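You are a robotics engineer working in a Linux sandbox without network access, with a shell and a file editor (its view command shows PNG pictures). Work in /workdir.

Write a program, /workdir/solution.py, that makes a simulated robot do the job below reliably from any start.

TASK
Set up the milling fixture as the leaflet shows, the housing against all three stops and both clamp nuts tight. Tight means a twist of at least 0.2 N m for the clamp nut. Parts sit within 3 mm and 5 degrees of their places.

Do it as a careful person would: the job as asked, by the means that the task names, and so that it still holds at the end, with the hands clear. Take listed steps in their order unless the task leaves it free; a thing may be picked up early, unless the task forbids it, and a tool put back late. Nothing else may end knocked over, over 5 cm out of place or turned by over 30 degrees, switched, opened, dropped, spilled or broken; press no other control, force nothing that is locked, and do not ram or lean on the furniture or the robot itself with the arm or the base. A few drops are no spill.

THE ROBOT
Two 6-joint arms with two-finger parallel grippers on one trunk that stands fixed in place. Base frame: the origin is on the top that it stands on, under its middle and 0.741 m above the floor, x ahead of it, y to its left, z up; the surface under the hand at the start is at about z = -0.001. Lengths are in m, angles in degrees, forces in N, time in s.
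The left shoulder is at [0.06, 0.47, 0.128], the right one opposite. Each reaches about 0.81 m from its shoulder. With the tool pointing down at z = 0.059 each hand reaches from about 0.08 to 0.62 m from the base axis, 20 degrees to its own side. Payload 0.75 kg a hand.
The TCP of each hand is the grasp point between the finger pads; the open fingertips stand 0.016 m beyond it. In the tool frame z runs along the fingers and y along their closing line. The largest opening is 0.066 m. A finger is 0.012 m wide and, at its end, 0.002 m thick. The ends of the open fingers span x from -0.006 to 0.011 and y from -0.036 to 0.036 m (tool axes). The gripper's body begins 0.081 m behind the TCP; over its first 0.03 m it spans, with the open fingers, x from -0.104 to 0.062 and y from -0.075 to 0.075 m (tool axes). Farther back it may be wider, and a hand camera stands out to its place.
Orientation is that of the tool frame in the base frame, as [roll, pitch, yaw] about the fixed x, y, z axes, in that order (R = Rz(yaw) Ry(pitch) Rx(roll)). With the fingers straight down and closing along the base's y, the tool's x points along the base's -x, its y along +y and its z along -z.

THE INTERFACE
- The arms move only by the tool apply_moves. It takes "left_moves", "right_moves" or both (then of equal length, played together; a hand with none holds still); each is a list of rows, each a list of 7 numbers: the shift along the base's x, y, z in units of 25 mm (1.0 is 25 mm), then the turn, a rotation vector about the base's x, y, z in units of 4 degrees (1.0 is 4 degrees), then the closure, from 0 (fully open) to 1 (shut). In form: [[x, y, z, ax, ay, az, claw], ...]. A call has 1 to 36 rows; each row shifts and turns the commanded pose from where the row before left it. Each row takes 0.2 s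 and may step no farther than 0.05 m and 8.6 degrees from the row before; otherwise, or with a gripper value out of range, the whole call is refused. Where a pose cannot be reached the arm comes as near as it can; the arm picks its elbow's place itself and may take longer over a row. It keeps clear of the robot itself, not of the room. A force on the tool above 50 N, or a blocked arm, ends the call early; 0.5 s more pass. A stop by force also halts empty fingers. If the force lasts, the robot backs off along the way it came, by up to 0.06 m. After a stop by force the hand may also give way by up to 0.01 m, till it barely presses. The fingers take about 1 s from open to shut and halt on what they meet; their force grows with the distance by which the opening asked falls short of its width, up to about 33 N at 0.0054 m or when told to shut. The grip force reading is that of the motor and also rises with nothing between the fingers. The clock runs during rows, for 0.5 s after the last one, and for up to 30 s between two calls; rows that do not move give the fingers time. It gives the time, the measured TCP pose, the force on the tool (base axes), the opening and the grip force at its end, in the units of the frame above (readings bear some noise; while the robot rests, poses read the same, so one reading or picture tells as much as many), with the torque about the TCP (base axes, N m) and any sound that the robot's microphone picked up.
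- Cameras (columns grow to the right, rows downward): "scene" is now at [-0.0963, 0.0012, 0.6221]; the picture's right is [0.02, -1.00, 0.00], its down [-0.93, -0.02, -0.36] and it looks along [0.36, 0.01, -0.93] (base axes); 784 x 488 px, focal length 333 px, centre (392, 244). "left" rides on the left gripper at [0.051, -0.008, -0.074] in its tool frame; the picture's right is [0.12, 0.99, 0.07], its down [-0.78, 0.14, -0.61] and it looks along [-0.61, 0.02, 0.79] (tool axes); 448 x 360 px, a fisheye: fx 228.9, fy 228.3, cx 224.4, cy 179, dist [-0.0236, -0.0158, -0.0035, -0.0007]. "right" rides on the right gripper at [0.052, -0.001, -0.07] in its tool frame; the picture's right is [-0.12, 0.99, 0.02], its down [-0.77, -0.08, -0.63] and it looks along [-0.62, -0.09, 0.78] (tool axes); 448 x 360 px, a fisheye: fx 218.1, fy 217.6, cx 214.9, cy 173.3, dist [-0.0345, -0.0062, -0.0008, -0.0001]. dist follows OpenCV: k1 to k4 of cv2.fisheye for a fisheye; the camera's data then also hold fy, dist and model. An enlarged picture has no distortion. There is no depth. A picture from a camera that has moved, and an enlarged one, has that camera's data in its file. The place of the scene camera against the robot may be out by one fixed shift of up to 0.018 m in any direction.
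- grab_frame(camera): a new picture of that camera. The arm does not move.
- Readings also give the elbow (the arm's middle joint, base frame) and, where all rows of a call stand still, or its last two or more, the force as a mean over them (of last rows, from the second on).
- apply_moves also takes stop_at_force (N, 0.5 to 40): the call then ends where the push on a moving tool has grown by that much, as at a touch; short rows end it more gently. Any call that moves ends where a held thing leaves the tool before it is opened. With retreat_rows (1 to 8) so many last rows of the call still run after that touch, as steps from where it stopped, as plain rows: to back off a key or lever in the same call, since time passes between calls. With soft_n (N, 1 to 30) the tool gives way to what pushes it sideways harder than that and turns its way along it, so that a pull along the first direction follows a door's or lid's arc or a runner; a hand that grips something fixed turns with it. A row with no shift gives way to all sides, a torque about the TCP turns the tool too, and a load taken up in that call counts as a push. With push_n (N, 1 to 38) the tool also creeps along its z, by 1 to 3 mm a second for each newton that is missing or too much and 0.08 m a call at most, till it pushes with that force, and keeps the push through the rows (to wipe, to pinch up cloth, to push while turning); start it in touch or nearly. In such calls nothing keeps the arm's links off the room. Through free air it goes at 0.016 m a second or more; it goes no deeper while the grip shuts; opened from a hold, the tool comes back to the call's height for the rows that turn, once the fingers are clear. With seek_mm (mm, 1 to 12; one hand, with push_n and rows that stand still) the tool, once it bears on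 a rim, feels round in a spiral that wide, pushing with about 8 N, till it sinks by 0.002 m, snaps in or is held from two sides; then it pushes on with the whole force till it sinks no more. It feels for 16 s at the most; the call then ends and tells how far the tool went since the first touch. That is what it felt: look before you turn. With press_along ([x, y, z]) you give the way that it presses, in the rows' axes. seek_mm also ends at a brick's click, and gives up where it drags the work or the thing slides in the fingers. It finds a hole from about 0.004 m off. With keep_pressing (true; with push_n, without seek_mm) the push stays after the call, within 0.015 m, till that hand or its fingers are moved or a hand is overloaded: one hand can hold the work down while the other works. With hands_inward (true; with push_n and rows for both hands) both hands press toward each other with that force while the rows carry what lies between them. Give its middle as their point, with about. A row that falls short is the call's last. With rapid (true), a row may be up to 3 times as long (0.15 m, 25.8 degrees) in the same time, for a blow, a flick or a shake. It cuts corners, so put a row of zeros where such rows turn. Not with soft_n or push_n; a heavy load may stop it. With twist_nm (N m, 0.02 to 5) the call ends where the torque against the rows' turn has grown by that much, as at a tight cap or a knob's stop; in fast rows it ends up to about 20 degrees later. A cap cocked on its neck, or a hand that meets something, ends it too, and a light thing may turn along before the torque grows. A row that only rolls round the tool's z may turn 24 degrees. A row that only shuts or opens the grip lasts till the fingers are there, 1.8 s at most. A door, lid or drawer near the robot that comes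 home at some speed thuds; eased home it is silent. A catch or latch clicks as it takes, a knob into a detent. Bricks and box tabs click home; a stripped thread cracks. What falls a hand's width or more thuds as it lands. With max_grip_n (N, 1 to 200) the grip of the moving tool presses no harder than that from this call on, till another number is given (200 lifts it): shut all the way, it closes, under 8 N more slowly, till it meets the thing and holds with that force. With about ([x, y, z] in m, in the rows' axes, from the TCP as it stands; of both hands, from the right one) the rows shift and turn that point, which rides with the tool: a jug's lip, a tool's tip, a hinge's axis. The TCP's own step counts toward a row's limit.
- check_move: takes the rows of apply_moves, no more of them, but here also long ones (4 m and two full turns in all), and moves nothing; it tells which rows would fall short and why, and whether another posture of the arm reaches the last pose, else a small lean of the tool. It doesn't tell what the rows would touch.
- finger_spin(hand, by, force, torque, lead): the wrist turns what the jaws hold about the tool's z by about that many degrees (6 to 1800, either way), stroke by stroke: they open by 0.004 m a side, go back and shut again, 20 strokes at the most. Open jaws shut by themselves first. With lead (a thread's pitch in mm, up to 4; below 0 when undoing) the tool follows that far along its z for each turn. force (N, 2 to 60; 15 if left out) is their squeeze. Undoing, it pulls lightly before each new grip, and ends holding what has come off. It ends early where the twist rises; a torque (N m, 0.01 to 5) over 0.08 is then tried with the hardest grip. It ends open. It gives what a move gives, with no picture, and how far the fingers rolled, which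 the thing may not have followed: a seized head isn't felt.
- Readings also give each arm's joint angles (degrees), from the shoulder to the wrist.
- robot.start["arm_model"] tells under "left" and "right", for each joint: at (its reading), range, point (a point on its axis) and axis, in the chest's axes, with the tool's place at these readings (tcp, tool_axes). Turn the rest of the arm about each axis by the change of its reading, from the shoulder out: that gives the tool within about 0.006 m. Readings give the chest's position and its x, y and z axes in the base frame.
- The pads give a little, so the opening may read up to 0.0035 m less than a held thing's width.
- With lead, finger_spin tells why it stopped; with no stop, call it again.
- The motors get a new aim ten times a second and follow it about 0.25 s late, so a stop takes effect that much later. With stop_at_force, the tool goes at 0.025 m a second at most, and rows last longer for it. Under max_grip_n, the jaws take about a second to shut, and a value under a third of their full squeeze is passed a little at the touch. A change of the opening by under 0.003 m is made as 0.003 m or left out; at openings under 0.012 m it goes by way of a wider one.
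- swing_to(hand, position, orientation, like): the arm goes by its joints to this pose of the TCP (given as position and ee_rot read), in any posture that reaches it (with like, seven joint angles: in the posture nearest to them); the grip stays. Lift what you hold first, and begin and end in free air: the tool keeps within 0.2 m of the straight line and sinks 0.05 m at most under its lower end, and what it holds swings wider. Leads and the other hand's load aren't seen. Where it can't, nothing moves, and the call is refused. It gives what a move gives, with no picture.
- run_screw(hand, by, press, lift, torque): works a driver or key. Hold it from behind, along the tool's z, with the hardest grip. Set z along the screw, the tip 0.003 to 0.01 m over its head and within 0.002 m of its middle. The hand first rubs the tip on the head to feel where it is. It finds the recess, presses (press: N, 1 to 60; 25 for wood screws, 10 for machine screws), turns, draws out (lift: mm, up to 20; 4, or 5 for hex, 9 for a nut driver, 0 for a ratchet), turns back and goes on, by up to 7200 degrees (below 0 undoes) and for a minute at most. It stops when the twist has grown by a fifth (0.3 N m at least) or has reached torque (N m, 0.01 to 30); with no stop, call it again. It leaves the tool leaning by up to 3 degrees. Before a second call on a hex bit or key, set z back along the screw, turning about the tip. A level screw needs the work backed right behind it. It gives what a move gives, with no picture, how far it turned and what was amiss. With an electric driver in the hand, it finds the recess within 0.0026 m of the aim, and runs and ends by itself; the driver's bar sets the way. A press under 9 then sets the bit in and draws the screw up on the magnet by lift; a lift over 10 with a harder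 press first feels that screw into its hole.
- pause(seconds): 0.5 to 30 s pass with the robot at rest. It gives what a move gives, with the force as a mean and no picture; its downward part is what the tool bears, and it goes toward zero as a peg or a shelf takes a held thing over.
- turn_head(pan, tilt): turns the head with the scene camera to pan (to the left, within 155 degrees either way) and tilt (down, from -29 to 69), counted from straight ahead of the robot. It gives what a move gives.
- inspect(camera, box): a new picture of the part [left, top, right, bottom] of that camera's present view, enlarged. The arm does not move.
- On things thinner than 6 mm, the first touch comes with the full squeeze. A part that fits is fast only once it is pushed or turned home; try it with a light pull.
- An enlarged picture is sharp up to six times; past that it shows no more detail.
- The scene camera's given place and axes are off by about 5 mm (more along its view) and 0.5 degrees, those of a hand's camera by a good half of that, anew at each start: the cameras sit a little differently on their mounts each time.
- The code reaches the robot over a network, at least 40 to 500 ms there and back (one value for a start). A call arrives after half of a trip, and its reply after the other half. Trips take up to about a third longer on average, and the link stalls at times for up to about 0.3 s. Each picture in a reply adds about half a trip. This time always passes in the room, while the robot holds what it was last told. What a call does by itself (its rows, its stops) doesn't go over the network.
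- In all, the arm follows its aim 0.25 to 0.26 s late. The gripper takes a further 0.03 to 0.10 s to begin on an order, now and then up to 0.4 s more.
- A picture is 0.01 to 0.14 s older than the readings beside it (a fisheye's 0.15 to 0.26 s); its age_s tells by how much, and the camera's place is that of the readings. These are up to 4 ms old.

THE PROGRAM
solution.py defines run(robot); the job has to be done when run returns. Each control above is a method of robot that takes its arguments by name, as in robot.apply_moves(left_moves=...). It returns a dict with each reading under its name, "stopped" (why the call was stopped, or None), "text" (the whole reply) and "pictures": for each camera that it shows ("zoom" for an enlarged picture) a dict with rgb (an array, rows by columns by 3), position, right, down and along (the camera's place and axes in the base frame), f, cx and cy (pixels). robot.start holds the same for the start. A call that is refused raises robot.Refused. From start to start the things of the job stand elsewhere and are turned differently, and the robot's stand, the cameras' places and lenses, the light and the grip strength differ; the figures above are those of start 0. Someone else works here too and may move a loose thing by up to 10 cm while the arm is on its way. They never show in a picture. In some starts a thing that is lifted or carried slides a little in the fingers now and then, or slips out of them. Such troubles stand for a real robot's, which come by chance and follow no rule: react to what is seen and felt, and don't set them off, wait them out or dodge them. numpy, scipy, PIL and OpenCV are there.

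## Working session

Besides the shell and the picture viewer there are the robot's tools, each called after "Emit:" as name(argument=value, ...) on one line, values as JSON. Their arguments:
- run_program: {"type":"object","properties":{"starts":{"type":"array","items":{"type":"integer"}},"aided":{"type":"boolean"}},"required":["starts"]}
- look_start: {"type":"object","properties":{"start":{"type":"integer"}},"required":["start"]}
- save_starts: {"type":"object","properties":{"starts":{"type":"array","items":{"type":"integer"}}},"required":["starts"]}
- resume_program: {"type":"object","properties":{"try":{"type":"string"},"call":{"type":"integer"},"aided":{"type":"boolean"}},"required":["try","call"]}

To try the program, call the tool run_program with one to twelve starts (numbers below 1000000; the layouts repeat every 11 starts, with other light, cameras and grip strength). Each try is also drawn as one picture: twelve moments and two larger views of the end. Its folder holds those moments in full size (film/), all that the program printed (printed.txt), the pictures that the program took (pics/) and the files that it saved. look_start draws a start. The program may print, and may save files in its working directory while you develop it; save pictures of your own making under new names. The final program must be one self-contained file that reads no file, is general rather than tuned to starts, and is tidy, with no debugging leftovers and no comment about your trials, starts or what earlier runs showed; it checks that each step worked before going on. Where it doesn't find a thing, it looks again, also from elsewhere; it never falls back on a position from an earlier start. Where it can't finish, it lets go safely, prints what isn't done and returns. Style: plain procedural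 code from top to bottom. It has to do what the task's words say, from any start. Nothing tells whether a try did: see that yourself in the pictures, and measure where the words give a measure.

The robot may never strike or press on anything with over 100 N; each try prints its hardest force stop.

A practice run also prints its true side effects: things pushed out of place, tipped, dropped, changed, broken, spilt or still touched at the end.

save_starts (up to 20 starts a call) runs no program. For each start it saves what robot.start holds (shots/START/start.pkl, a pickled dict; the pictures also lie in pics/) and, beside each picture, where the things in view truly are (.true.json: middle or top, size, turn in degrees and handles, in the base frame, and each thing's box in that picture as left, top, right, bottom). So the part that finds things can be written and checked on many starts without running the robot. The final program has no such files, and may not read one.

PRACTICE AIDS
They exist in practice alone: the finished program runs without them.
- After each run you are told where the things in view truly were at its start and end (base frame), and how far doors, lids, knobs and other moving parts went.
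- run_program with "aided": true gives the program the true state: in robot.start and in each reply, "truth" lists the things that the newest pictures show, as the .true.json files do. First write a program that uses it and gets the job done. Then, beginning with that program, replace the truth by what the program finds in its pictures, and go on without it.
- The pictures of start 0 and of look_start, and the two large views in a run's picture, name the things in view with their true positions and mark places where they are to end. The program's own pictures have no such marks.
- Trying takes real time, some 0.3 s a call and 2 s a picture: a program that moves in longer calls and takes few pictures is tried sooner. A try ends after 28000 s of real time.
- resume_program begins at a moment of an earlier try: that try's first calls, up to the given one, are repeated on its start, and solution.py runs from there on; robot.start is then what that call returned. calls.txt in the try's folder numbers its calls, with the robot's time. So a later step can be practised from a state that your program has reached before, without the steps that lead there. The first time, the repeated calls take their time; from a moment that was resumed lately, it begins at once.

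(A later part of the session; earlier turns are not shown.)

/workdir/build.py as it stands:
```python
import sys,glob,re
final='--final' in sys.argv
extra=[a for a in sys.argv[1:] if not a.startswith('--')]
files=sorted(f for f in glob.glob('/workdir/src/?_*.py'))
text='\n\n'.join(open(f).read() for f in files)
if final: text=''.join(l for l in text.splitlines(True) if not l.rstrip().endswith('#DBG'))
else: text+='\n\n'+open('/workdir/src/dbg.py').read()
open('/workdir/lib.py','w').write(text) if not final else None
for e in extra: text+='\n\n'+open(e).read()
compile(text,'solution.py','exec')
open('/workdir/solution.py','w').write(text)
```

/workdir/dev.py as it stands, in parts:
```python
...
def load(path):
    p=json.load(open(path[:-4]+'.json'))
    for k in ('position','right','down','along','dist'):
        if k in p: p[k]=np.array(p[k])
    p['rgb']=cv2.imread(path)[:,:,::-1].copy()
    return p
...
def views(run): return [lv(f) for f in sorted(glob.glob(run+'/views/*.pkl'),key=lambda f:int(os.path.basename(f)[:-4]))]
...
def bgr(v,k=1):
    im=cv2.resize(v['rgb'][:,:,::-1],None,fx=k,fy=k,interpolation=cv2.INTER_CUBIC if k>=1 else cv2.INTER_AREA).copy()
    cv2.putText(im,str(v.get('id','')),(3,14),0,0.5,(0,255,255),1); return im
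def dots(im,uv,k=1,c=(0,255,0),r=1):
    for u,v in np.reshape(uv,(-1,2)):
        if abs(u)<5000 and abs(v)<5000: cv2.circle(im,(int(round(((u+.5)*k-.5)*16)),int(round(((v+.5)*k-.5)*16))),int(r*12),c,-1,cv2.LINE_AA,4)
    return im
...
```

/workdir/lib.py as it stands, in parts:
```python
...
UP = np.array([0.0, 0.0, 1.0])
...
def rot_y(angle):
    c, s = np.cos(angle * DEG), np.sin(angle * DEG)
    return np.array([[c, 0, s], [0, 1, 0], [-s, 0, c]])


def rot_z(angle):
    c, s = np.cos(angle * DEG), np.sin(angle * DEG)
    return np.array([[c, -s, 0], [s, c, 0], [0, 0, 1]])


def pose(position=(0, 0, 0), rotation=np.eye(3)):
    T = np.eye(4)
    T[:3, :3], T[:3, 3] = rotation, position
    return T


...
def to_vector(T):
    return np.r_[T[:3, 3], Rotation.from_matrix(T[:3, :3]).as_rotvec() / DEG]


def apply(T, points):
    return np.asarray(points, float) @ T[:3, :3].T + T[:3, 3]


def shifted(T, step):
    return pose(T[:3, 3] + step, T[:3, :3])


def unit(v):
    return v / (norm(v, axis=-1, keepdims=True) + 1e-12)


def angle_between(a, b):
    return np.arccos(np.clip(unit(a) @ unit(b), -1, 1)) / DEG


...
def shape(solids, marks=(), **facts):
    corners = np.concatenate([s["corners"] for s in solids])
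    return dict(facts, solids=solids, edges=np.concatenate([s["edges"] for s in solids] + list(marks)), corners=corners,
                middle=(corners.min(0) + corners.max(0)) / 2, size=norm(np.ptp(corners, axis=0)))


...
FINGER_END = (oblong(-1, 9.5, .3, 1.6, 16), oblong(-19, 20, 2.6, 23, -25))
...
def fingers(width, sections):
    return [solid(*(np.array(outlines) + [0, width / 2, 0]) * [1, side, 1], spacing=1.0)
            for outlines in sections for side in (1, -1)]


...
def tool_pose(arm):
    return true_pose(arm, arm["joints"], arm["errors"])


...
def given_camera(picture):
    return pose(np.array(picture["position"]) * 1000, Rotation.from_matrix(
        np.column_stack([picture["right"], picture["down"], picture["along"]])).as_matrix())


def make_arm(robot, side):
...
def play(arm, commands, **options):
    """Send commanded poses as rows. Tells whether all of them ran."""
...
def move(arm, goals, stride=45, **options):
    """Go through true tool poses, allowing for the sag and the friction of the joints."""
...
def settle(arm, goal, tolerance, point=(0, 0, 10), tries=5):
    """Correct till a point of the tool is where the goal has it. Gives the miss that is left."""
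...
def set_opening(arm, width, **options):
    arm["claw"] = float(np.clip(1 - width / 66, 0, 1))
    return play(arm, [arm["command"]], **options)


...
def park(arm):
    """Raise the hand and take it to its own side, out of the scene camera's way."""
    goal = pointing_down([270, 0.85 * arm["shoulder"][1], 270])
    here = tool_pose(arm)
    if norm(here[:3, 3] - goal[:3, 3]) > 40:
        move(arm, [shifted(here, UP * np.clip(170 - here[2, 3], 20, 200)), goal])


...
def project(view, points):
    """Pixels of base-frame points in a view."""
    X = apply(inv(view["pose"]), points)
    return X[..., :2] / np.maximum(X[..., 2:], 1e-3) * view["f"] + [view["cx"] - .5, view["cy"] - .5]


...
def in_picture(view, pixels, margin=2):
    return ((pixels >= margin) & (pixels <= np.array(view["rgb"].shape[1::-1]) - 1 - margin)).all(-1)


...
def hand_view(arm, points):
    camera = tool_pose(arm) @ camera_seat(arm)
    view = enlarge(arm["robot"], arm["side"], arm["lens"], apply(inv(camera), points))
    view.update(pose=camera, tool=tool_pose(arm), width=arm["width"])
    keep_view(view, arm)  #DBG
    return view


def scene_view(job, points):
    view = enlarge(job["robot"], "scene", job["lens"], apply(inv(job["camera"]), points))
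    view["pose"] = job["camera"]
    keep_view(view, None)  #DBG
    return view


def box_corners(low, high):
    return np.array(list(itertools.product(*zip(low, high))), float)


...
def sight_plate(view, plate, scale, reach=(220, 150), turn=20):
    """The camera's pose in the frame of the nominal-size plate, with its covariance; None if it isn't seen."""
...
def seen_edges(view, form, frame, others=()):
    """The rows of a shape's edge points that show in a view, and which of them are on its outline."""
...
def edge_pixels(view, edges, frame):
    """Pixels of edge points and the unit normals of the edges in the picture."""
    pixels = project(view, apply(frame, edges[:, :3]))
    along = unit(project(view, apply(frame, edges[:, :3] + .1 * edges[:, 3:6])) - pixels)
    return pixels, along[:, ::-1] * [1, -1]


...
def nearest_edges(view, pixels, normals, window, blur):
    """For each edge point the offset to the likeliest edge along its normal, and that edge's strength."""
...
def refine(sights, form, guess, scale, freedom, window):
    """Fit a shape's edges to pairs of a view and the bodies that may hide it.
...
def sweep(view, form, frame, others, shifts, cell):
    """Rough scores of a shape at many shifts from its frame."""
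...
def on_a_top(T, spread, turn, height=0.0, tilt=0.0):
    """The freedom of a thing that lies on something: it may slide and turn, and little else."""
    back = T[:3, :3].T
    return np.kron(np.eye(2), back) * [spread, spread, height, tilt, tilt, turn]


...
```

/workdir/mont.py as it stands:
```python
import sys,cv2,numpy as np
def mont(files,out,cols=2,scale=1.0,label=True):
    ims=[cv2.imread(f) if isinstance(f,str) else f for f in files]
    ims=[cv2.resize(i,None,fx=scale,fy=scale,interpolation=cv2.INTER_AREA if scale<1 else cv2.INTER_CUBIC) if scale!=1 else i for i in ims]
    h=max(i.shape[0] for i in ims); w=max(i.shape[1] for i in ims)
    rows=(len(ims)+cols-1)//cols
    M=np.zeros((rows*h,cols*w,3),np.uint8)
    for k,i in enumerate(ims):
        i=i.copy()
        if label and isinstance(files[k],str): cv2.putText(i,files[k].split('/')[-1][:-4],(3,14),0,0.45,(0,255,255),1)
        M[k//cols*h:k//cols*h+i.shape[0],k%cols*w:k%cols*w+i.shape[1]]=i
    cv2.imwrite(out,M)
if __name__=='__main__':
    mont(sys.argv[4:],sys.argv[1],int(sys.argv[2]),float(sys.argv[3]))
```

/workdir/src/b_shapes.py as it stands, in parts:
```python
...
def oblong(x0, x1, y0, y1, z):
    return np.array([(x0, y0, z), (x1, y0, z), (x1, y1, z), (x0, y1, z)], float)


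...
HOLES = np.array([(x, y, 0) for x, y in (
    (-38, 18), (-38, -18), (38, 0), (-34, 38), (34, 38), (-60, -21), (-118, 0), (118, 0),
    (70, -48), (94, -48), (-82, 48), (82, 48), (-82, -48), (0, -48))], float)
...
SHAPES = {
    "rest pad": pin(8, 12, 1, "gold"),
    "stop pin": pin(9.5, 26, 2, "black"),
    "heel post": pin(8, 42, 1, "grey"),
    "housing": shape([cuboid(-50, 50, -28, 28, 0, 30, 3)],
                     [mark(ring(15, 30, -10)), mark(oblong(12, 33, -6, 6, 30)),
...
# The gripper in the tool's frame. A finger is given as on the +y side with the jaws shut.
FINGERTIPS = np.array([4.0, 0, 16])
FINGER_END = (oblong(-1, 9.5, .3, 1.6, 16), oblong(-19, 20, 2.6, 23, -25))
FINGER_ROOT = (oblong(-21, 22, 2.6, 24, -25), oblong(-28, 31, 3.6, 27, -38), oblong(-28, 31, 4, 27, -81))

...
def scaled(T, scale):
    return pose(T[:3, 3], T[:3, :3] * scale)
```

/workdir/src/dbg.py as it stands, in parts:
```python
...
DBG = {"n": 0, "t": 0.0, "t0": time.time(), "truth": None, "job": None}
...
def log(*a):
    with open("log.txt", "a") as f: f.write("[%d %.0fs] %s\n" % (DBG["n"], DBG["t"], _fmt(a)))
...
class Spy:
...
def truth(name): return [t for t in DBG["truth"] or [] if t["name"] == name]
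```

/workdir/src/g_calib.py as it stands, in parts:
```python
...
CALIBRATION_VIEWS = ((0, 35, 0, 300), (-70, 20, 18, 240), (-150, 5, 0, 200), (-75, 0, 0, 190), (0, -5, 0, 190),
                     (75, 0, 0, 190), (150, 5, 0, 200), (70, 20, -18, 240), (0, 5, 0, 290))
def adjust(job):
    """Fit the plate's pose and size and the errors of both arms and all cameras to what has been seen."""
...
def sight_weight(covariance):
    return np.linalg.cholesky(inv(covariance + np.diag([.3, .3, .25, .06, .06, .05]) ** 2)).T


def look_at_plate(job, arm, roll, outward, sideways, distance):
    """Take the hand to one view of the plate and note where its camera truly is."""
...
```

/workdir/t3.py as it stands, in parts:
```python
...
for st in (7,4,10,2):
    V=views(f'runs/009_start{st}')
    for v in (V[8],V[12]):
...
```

View /workdir/v/a.png

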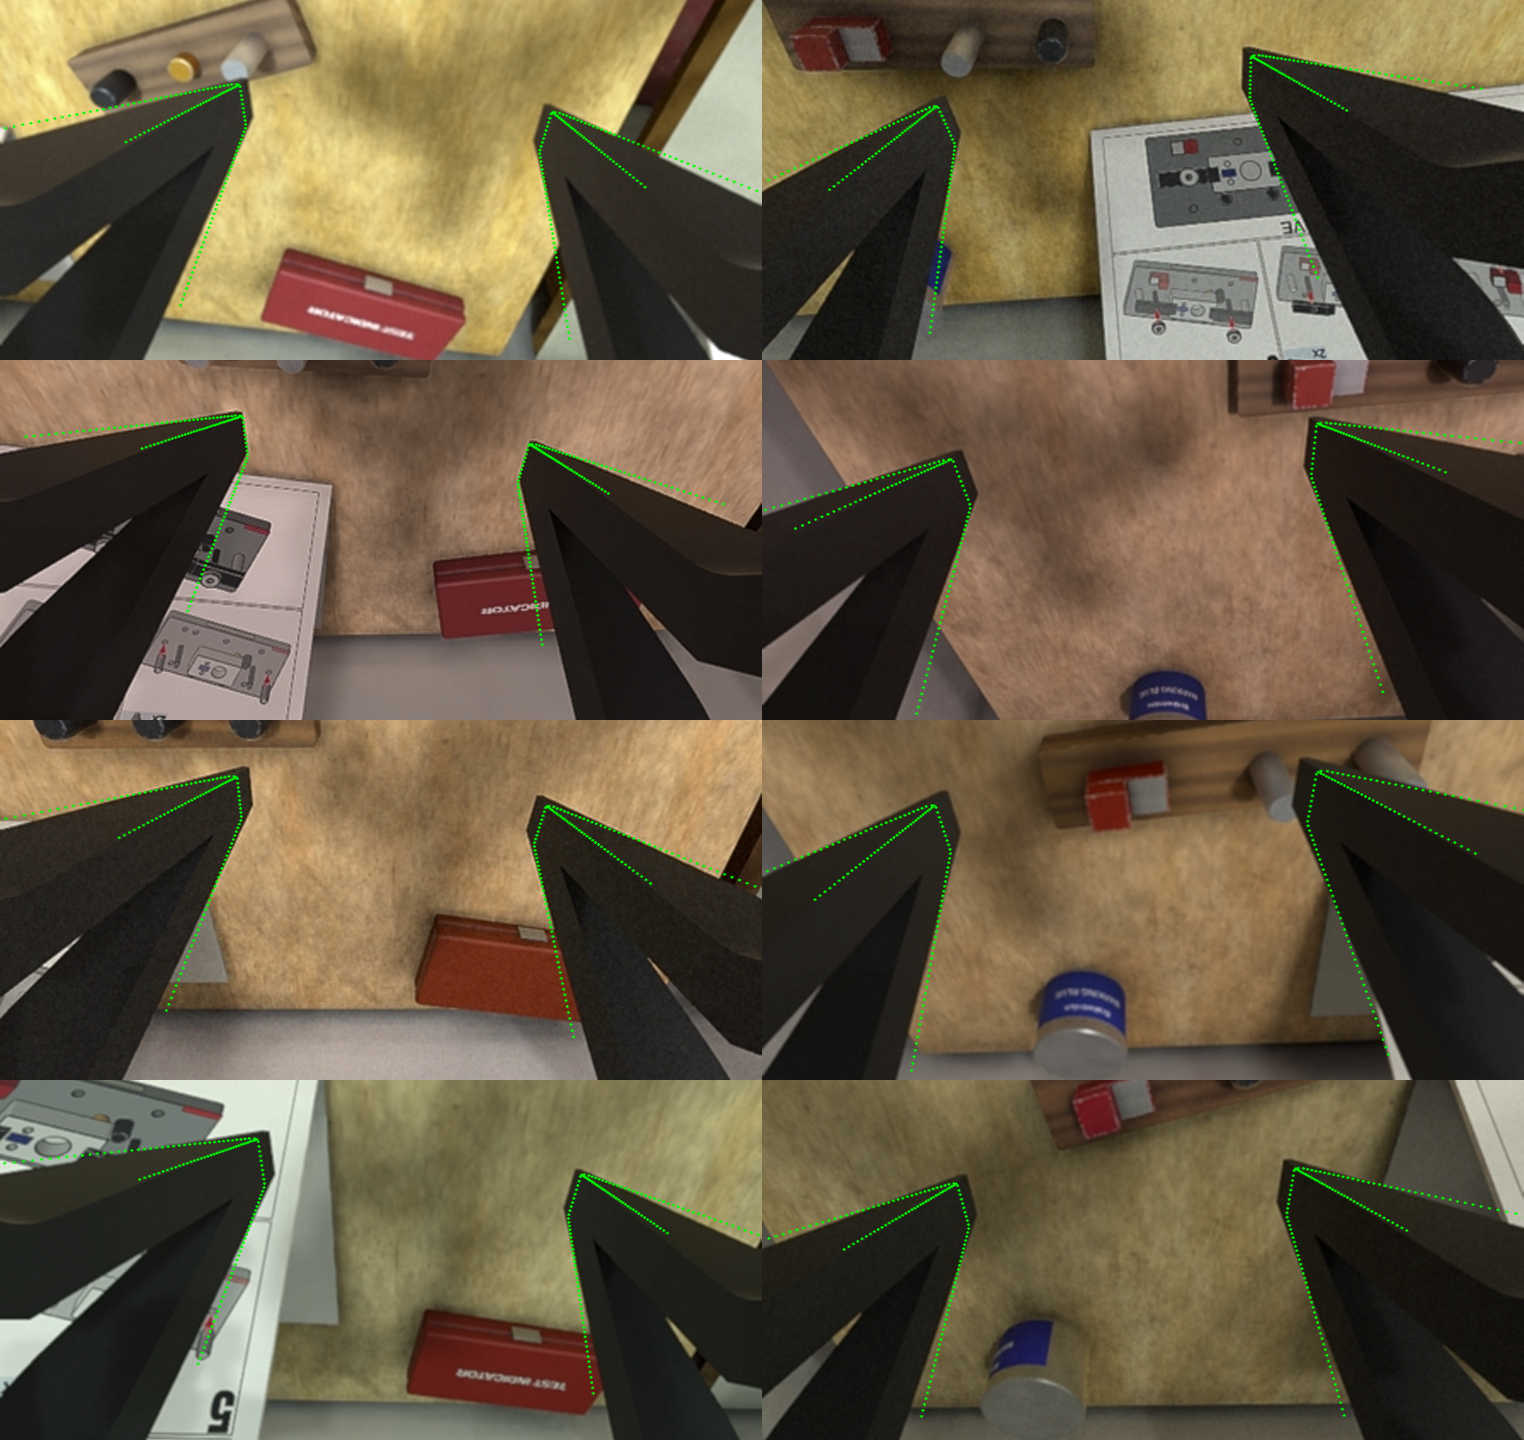

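View /workdir/start0/pics/000_scene.png

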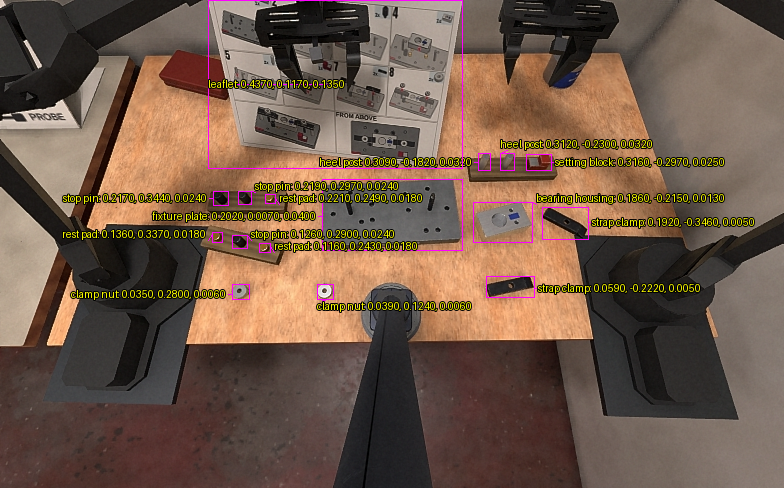

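```bash
cd /workdir && cat > t4.py <<'EOF'
from dev import *
from lib import *
known={(7,0):(7.0,0.3,-1.0),(7,1):(3.7,4.65,-2.3),(4,0):(2.4,2.7,-3.8),(4,1):(-3.2,0.2,8.5),(10,0):(2.6,1.4,0.1),(10,1):(-3.1,-2.0,6.8)}
D=[]
for st in range(11):
    V=views(f'runs/009_start{st}')
    for h in (0,1):
        D.append(((st,h),[dict(v,pose=v['mount']) for v in V[8+4*h:10+4*h]]))
# outline as polyline: far root, far tip, near tip inner, near tip outer, near root outer
def poly(p,w,side):
    P=np.array([(p[0],p[1],-10),(p[2],p[3],p[9]),(p[4],p[3],p[9]),(p[4],p[5],p[9]),(p[6],p[7],-10)])+[0,w/2,0]
    P=P*[1,side,1]
    out=[]
    for a,b,n in zip(P,P[1:],(16,10,0,16)):
        for t in (np.arange(n)+1)/(n+1): out.append(np.r_[a+(b-a)*t,unit(b-a)])
    return np.array(out)
p=np.array([-12.4,1.8,-1,.3,9.5,1.6,16.2,15.2,0,16]);p0=p.copy()
S=np.zeros((len(D),3))
for i,(k,vs) in enumerate(D):
    v=vs[0];form=shape(fingers(v['width'],[FINGER_END]));form['edges']=form['edges'][form['edges'][:,2]>-5]
    sh=np.array(list(itertools.product(*[np.arange(-12,13,1.5)]*3)))
    sc=sweep(v,form,pose(),[],sh,1.5);S[i]=known.get(k,-sh[sc.argmax()])
def E(p,v): return np.r_[poly(p,v['width'],1),poly(p,v['width'],-1)]
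for it,win in enumerate((12,10,8,6,4,3,2,2)):
    obs=[]
    for i,(k,vs) in enumerate(D):
        for v in vs:
            px,n=edge_pixels(v,E(p,v),pose(-S[i]));o,s=nearest_edges(v,px,n,win,.8)
            obs.append((i,v,px+n*o[:,None],n,s*in_picture(v,px)))
    def res(x):
        p=x[:10];S=x[10:].reshape(-1,3);r=[(p-p0)/np.array([5,1,1,1,1,1,5,5,1,.1])]
        cache={}
        for i,v,t,n,s in obs:
            w=round(v['width'],1)
            if w not in cache: cache[w]=E(p,v)
            r.append(((project(v,cache[w][:,:3]-S[i])-t)*n).sum(1)*s/.5)
        for i,(k,vs) in enumerate(D):
            if k in known: r.append((S[i]-known[k])/[.2,.2,.6])
        return np.concatenate(r)
    f=least_squares(res,np.r_[p,S.ravel()],loss='soft_l1',max_nfev=6)
    p=f.x[:10];S=f.x[10:].reshape(-1,3);print(it,p,np.median(abs(f.fun)))
for i,(k,vs) in enumerate(D): print(k,S[i],known.get(k),[v['width'] for v in vs])
ims=[]
for i in (14,15,8,9,4,5):
    for v in D[i][1]: ims.append(dots(bgr(v,1.7),project(v,E(p,v)[:,:3]-S[i]),1.7)[200:460])
mont(ims,'v/a.png',2)
EOF
time python3 t4.py
```

```text
0 [-11.32   2.99  -0.15  -0.1    9.24   1.67  14.03  14.53   0.    17.07] 0.7004376639452412
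1 [-10.66   2.73  -0.7   -0.05   9.16   1.44  14.4   14.04   0.    17.28] 0.38635888421356823
2 [-10.93   2.49  -1.79  -0.03   8.08   1.58  13.41  12.86   0.    16.1 ] 0.34384721730771356
3 [-10.56   2.5   -1.4   -0.03   8.48   1.55  13.75  12.93   0.    16.06] 0.35208622122922273
4 [-10.55   2.5   -1.4   -0.03   8.48   1.55  13.74  12.94  -0.    16.06] 0.3590287326276763
5 [-10.55   2.5   -1.4   -0.03   8.48   1.55  13.74  12.94  -0.    16.06] 0.3669558527117327
6 [-10.55   2.5   -1.4   -0.03   8.48   1.55  13.73  12.96   0.    16.06] 0.3841015078867568
7 [-10.55   2.5   -1.4   -0.03   8.48   1.55  13.73  12.97  -0.    16.06] 0.38074035950341273
(0, 0) [-0.62 -0.14  4.24] None [65.9, 30.099999999999998]
(0, 1) [-1.47  1.33  1.78] None [65.9, 30.099999999999998]
(1, 0) [ 2.42 -0.02 -2.37] None [66.0, 29.9]
(1, 1) [ 0.38 -1.08  3.06] None [66.0, 29.9]
(2, 0) [ 2.3   0.01 -4.2 ] None [66.0, 30.0]
(2, 1) [3.98 0.63 0.31] None [66.0, 30.0]
(3, 0) [ 0.67 -1.46  2.87] None [66.10000000000001, 29.9]
(3, 1) [-2.81 -1.45 -3.48] None [66.10000000000001, 29.9]
(4, 0) [ 2.59  2.86 -4.98] (2.4, 2.7, -3.8) [66.0, 30.0]
(4, 1) [-2.99  0.06  7.37] (-3.2, 0.2, 8.5) [66.0, 30.0]
(5, 0) [-0.54 -1.4  -2.76] None [66.10000000000001, 29.9]
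(5, 1) [ 0.23 -3.31  1.2 ] None [66.10000000000001, 29.9]
(6, 0) [ 0.36 -0.99  2.15] None [65.9, 30.0]
(6, 1) [ 3.64 -2.19 -2.91] None [65.9, 30.0]
(7, 0) [ 6.89  0.49 -0.34] (7.0, 0.3, -1.0) [65.9, 30.0]
(7, 1) [ 3.61  4.59 -2.54] (3.7, 4.65, -2.3) [65.9, 30.0]
(8, 0) [-0.23 -1.14  2.38] None [65.9, 30.0]
(8, 1) [ 0.29 -0.65  2.75] None [65.9, 30.0]
(9, 0) [ 1.44 -1.53  3.73] None [66.0, 30.0]
(9, 1) [-1.16 -2.45  1.26] None [66.0, 30.0]
(10, 0) [ 2.5   1.66 -1.05] (2.6, 1.4, 0.1) [65.9, 30.0]
(10, 1) [-3.07 -2.16  5.05] (-3.1, -2.0, 6.8) [65.9, 30.0]
real	0m16.353s
user	0m18.787s
sys	0m0.444s
```

View /workdir/v/a.png

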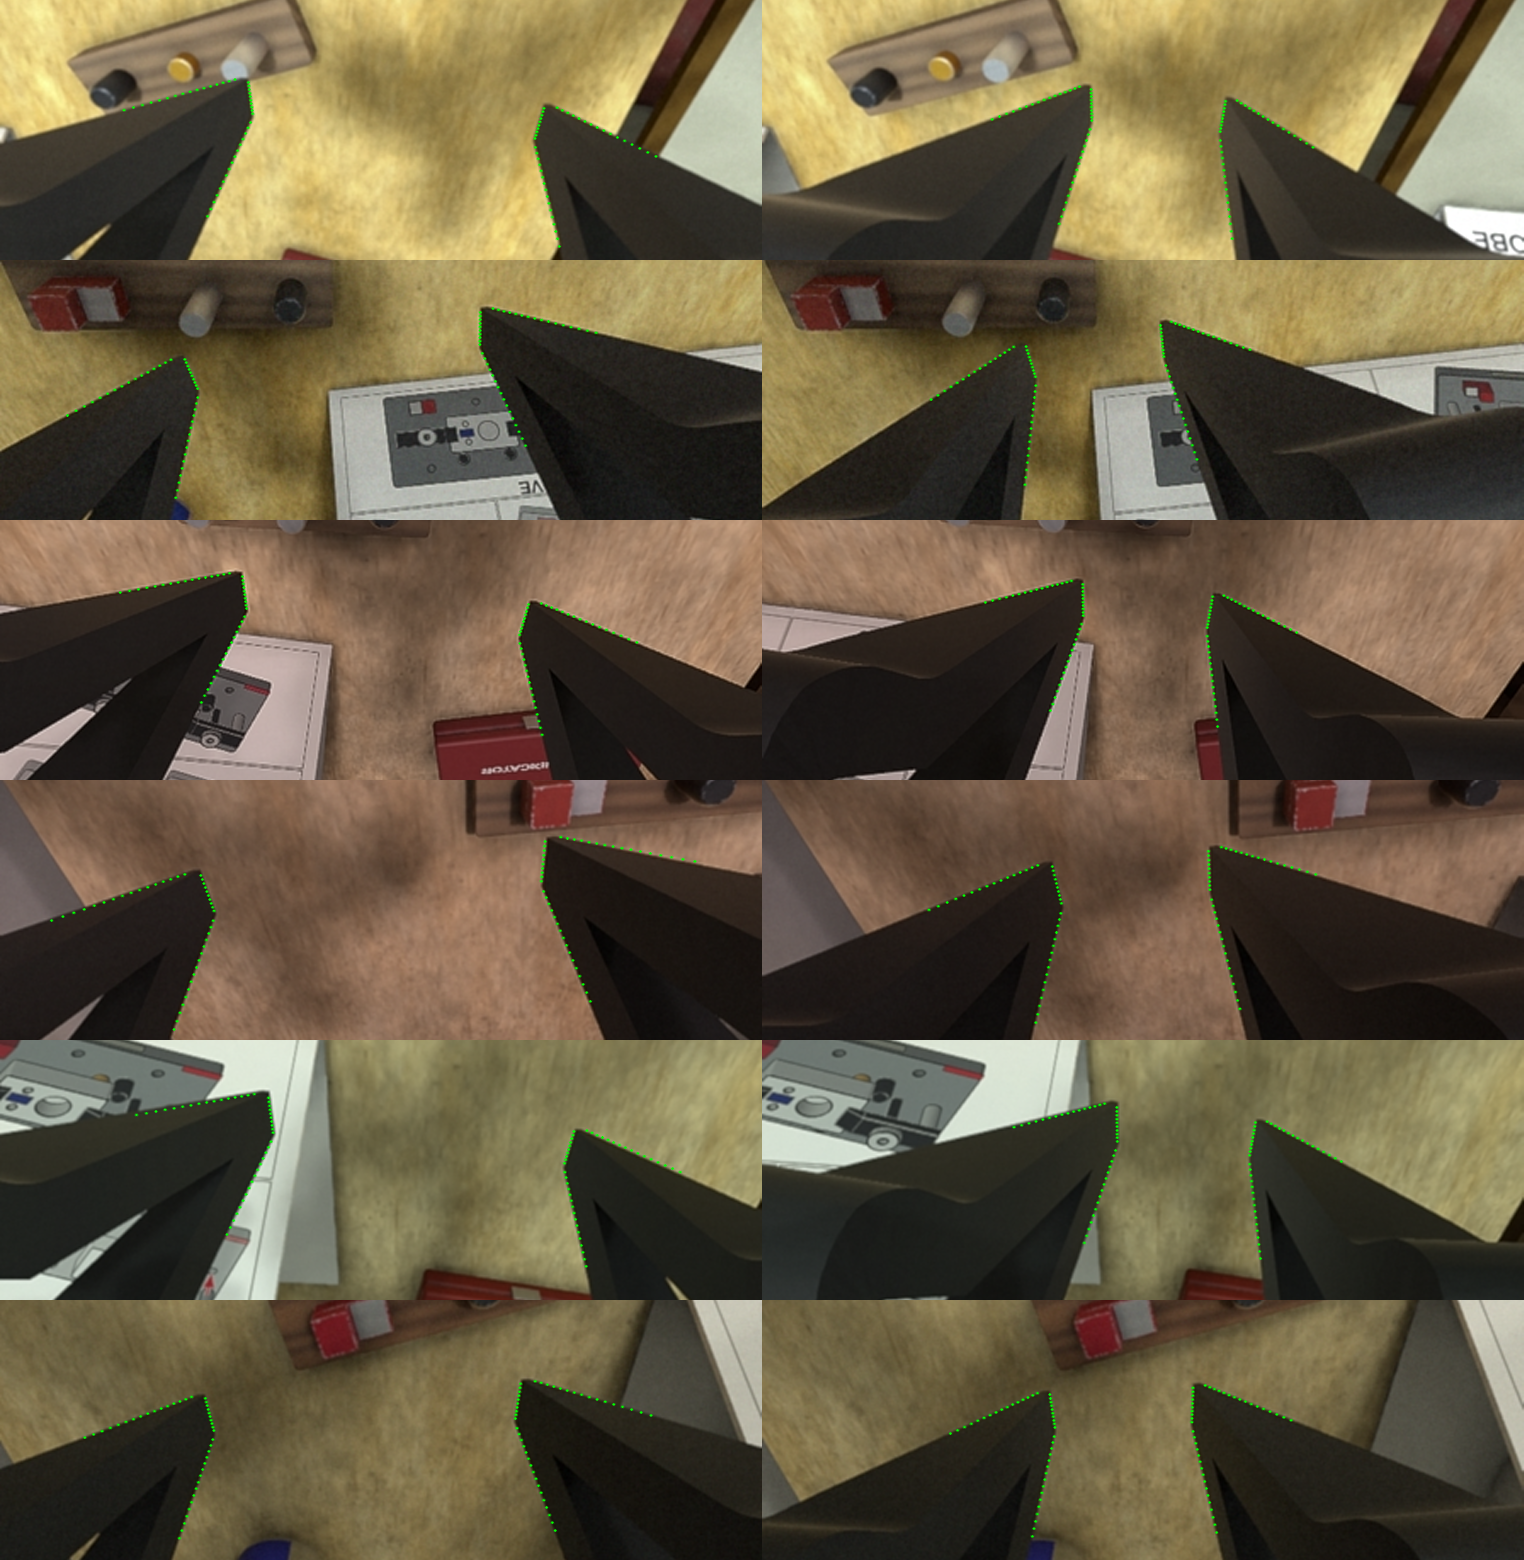

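```bash
cd /workdir && python3 - <<'EOF'
import re
s=open('src/b_shapes.py').read()
s=s.replace("FINGERTIPS = np.array([4.0, 0, 16])","FINGERTIPS = np.array([3.5, 0, 16.2])")
s=s.replace("FINGER_END = (oblong(-1, 9.5, .3, 1.6, 16), oblong(-19, 20, 2.6, 23, -25))","FINGER_END = (oblong(-1.4, 8.5, 0, 1.55, 16.2), oblong(-15.8, 16.8, 3.95, 19.6, -25))")
s=s.replace("FINGER_ROOT = (oblong(-21, 22, 2.6, 24, -25), oblong(-28, 31, 3.6, 27, -38), oblong(-28, 31, 4, 27, -81))","FINGER_ROOT = (oblong(-19, 20, 4, 23, -25), oblong(-28, 31, 4, 27, -38), oblong(-28, 31, 4, 27, -81))")
open('src/b_shapes.py','w').write(s)
s=open('src/g_calib.py').read()
s+='''

def look_at_fingers(arm):
    """Find the empty fingers in the hand's own picture, which tells how its camera sits."""
    view = dict(hand_view(arm, apply(tool_pose(arm), box_corners((-12, -48, -10), (14, 48, 18)))), pose=arm["mount"])
    form = shape(fingers(arm["width"], [FINGER_END]))
    form["edges"] = form["edges"][form["edges"][:, 2] > -10]
    edges, outline = seen_edges(view, form, pose())
    form["edges"] = edges[outline]
    shifts = np.array(list(itertools.product(np.arange(-13.5, 14, 1.5), repeat=3)))
    guess = pose(shifts[sweep(view, form, pose(), [], shifts, 1.5).argmax()])
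    found, score = refine([(view, [])], form, guess, 1, np.eye(6)[:, :3] * 8, 2)
    log("fingers", arm["side"], -found[:3, 3], score)  #DBG
    if score > .5:
        arm["fingertips seen"].append(apply(inv(arm["mount"]) @ found, FINGERTIPS))
'''
open('src/g_calib.py','w').write(s)
s=open('src/dbg.py').read()
s+='''def checkpoint(job):
    d = {k: v for k, v in job.items() if k != "robot"}
    d["arms"] = [{k: v for k, v in a.items() if k != "robot"} for a in job["arms"]]
    pickle.dump(d, open("ck%d.pkl" % DBG["n"], "wb")); log("checkpoint", DBG["n"])
def restore(robot):
    if "arm_model" in robot.start and robot.start.get("t", 0) == 0: return None
    run, n = open("/workdir/resume.txt").read().split()
    job = pickle.load(open("/workdir/runs/%s/ck%s.pkl" % (run, n), "rb"))
    job["robot"] = robot; DBG["n"] = int(n); DBG["job"] = job
    for a in job["arms"]: a["robot"] = robot
    return job
'''
open('src/dbg.py','w').write(s)
EOF
cat > x3.py <<'EOF'
def clearance(job,T,w):
    P=apply(T,box_corners((-104,-40,-111),(62,40,-81)))
    return norm(P[:,:2],axis=1).min()-40
def startup(robot):
    job=restore(robot)
    if job: return job
    A=[make_arm(robot,h) for h in('left','right')]
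    for a in A: park(a); look_at_fingers(a)
    robot.turn_head(pan=0,tilt=66)
    lens=robot.grab_frame(camera='scene')['pictures']['scene']
    job=dict(robot=robot,lens=lens,camera=given_camera(lens),arms=A,truth=DBG['truth']);DBG['job']=job
    v=scene_view(job,box_corners((20,-290,14),(380,290,14)))
    seen=sight_plate(v,pose((200,0,14),rot_z(-90)),1,(290,180),180)
    job['first plate']=v['pose']@inv(seen[0]); job['sight']=(seen[0],sight_weight(seen[1]))
    adjust(job)
    for a in A:
        for i,c in enumerate(CALIBRATION_VIEWS):
            look_at_plate(job,a,*c)
            if i in(0,8): adjust(job)
        log(a['errors'])
        park(a)
    checkpoint(job)
    return job
def near_truth(name,p):
    T=truth(name)
    if not T: return None
    t=min(T,key=lambda t:norm(np.array(t['centre'])*1000-p)); return np.array(t['centre'])*1000,t['tilt']
def run(robot):
    robot=Spy(robot)
    job=startup(robot);s=job['scale']
    n=0
    for kind,holes in(('rest pad',[0,1]),('stop pin',[3,4]),('heel post',[13])):
      for t,h in zip([t for t in job['truth'] if t['name']==kind],holes):
        form=SHAPES[kind]
        p=np.array(t['centre'])*1000; a=job['arms'][0 if p[1]>0 else 1]
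        T=pose([p[0],p[1],job['table']+20*s])
        gz=max(3,form['height']*s-18)
        G=pose([0,0,gz],rot_y(180))@pose(-FINGERTIPS)
        grasp=T@G
        log('=====',kind,a['side'],p)
        a['claw']=1-(form['width']*s+16)/66
        move(a,[shifted(grasp,UP*130),shifted(grasp,UP*45)]);play(a,[a['command']])
        v=hand_view(a,apply(T,box_corners((-22,-22,0),(22,22,form['height']*s))))
        others=[(fingers(a['width'],[FINGER_END]),tool_pose(a)),(SHAPES['short rack']['solids'],shifted(T,-UP*20))]
        T,sc=refine([(v,others)],form,T,s,on_a_top(T,4,0,1),4)
        log('seen',T[:3,3],sc)
        grasp=T@G
        move(a,[shifted(grasp,UP*20)],stride=8)
        move(a,[shifted(grasp,UP*6)],stride=5)
        log('miss',settle(a,grasp,np.array([.7,.7,.7])))
        set_opening(a,0);log('width',a['width'],a['force'],'moved',(tool_pose(a)@inv(G))[:3,3]-T[:3,3])
        hand_view(a,apply(T,box_corners((-22,-22,0),(22,22,form['height']*s))))
        here=tool_pose(a)
        for dz in(5,10,16,40):
            move(a,[shifted(here,UP*dz)],stride=3 if dz<20 else 20);log('lift',tool_pose(a)[:3,3]-here[:3,3],a['force'],a['width'])
        def inhand():
            H=tool_pose(a)@inv(G)
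            v=hand_view(a,apply(H,box_corners((-16,-16,-16),(16,16,form['height']*s))))
            H2,sc=refine([(v,[(fingers(a['width'],[FINGER_END]),tool_pose(a))])],form,H,s,np.diag([1.5,.5,1,2,3,0]),2)
            log('in hand',to_vector(inv(H)@H2),sc,'truth',near_truth(kind,H[:3,3]),apply(H2,[0,0,(form['height']-13)*s/2]),angle_between(H2[:3,2],UP))
            return inv(H2)@tool_pose(a)
        G=inhand()
        goal=pose(apply(job['plate'],HOLES[h]*s))
        move(a,[shifted(here,UP*110),shifted(goal@G,UP*110),shifted(goal@G,UP*40)]);play(a,[a['command']])
        G=inhand()
        tip=apply(inv(G),[0,0,-13*s])
        move(a,[shifted(goal@G,UP*25)],stride=5)
        v=hand_view(a,apply(goal,box_corners((-50,-50,0),(50,50,0))))
        others=[(fingers(a['width'],[FINGER_END,FINGER_ROOT]),tool_pose(a)),(form['solids'],scaled(tool_pose(a)@inv(G),s))]
        P,sc=refine([(v,others)],SHAPES['plate'],job['plate'],s,on_a_top(job['plate'],1,.1,1),2)
        log('plate',P[:3,3]-job['plate'][:3,3],sc)
        goal=pose(apply(P,HOLES[h]*s))
        log('miss',settle(a,shifted(goal@G,UP*17),np.array([.5,.5,2]),tip,8))
        for dz in(13,9,4,-1):
            hand_view(a,apply(goal,box_corners((-15,-15,0),(15,15,25))))
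            ok=move(a,[shifted(goal@G,UP*dz)],stride=2)
            log('down',dz,(tool_pose(a)@inv(G))[:3,3]-goal[:3,3],a['force'],a['width'])
        set_opening(a,form['width']*s+10)
        move(a,[shifted(tool_pose(a),UP*45)],stride=10)
        hand_view(a,apply(goal,box_corners((-22,-22,0),(22,22,form['height']*s))))
        log('result',near_truth(kind,goal[:3,3]),apply(goal,[0,0,(form['height']-13)*s/2]))
        park(a)
    log('real',time.time()-DBG['t0'])
EOF
python3 build.py x3.py
```

```text
(no output)
```

Emit:
run_program(starts=[0,7], aided=true)

```text
start 0: the program ran to its end; ended at 514 s after 281 calls; force stops 2, the hardest at 53 N; side effects: none; picture: runs/011_start0/film.png
truly, at the start (base frame, m): fixture plate middle [0.202, 0.007, 0.04], turned -85.0 degrees; rest pad middle [0.136, 0.337, 0.018], turned 147.0 degrees; rest pad middle [0.221, 0.249, 0.018], turned -45.0 degrees; rest pad middle [0.116, 0.243, 0.018], turned 106.0 degrees; stop pin middle [0.217, 0.344, 0.024], turned -6.0 degrees; stop pin middle [0.219, 0.297, 0.024], turned -167.0 degrees; stop pin middle [0.126, 0.29, 0.024], turned 90.0 degrees; heel post middle [0.309, -0.182, 0.032], turned 157.0 degrees; heel post middle [0.312, -0.23, 0.032], turned 26.0 degrees; setting block middle [0.316, -0.297, 0.025], turned 93.0 degrees; bearing housing middle [0.186, -0.215, 0.013], turned -73.0 degrees; strap clamp middle [0.059, -0.222, 0.005], turned -77.0 degrees; strap clamp middle [0.192, -0.346, 0.005], turned -121.0 degrees; clamp nut middle [0.035, 0.28, 0.006], turned -123.0 degrees; clamp nut middle [0.039, 0.124, 0.006], turned -87.0 degrees; leaflet middle [0.437, 0.117, 0.135], turned -96.0 degrees
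truly, at the end (base frame, m): fixture plate middle [0.201, 0.007, 0.04], turned -85.0 degrees; rest pad middle [0.136, 0.342, 0.018], turned 147.0 degrees; rest pad middle [0.248, 0.224, 0.018], turned -45.0 degrees; rest pad middle [0.117, 0.247, 0.018], turned 106.0 degrees; stop pin middle [0.246, 0.32, 0.024], turned -6.0 degrees; stop pin middle [0.247, 0.273, 0.024], turned -167.0 degrees; stop pin middle [0.126, 0.294, 0.024], turned 91.0 degrees; heel post middle [0.326, -0.059, 0.007], turned 62.0 degrees; heel post middle [0.368, -0.24, 0.032], turned -2.0 degrees; setting block middle [0.341, -0.3, 0.025], turned 65.0 degrees; bearing housing middle [0.186, -0.215, 0.013], turned -73.0 degrees; strap clamp middle [0.059, -0.222, 0.005], turned -77.0 degrees; strap clamp middle [0.526, -0.118, 0.005], turned -136.0 degrees; clamp nut middle [0.035, 0.28, 0.006], turned -123.0 degrees; clamp nut middle [0.039, 0.124, 0.006], turned -87.0 degrees; heel block middle [0.361, -0.257, 0.009], turned -115.0 degrees

start 7: the program ran to its end; ended at 299 s after 270 calls; force stops 0; side effects: none; picture: runs/011_start7/film.png
truly, at the start (base frame, m): fixture plate middle [0.193, -0.095, 0.035], turned -90.0 degrees; rest pad middle [0.342, 0.198, 0.013], turned -14.0 degrees; rest pad middle [0.178, 0.245, 0.013], turned 45.0 degrees; rest pad middle [0.195, 0.2, 0.013], turned 0.0 degrees; stop pin middle [0.359, 0.153, 0.02], turned -19.0 degrees; stop pin middle [0.323, -0.364, 0.02], turned 107.0 degrees; stop pin middle [0.161, 0.29, 0.02], turned 120.0 degrees; heel post middle [0.325, 0.243, 0.028], turned -64.0 degrees; heel post middle [0.317, -0.411, 0.028], turned 65.0 degrees; setting block middle [0.308, -0.478,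 0.021], turned 82.0 degrees; bearing housing middle [0.143, -0.316, 0.009], turned -63.0 degrees; strap clamp middle [-0.005, -0.21, 0.0], turned -63.0 degrees; strap clamp middle [0.185, -0.518, 0.0], turned -85.0 degrees; clamp nut middle [0.052, 0.187, 0.002], turned -54.0 degrees; clamp nut middle [0.116, 0.099, 0.002], turned -62.0 degrees; heel block middle [0.315, -0.431, 0.004], turned -98.0 degrees
truly, at the end (base frame, m): fixture plate middle [0.193, -0.095, 0.035], turned -90.0 degrees; rest pad middle [0.197, -0.057, 0.023], turned -92.0 degrees; rest pad middle [0.175, -0.058, 0.015], turned 31.0 degrees; rest pad middle [0.195, 0.201, 0.013], turned 1.0 degrees; stop pin middle [0.229, -0.063, 0.022], turned -19.0 degrees; stop pin middle [0.229, -0.128, 0.022], turned 105.0 degrees; stop pin middle [0.161, 0.29, 0.02], turned 120.0 degrees; heel post middle [0.147, -0.095, 0.03], turned -59.0 degrees; heel post middle [0.315, -0.413, 0.028], turned 66.0 degrees; setting block middle [0.307, -0.48, 0.021], turned 83.0 degrees; bearing housing middle [0.143, -0.316, 0.009], turned -63.0 degrees; strap clamp middle [-0.005, -0.21, 0.0], turned -63.0 degrees; strap clamp middle [0.185, -0.518, 0.0], turned -85.0 degrees; clamp nut middle [0.052, 0.187, 0.002], turned -54.0 degrees; clamp nut middle [0.116, 0.099, 0.002], turned -62.0 degrees; heel block middle [0.313, -0.432, 0.004], turned -97.0 degrees
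```

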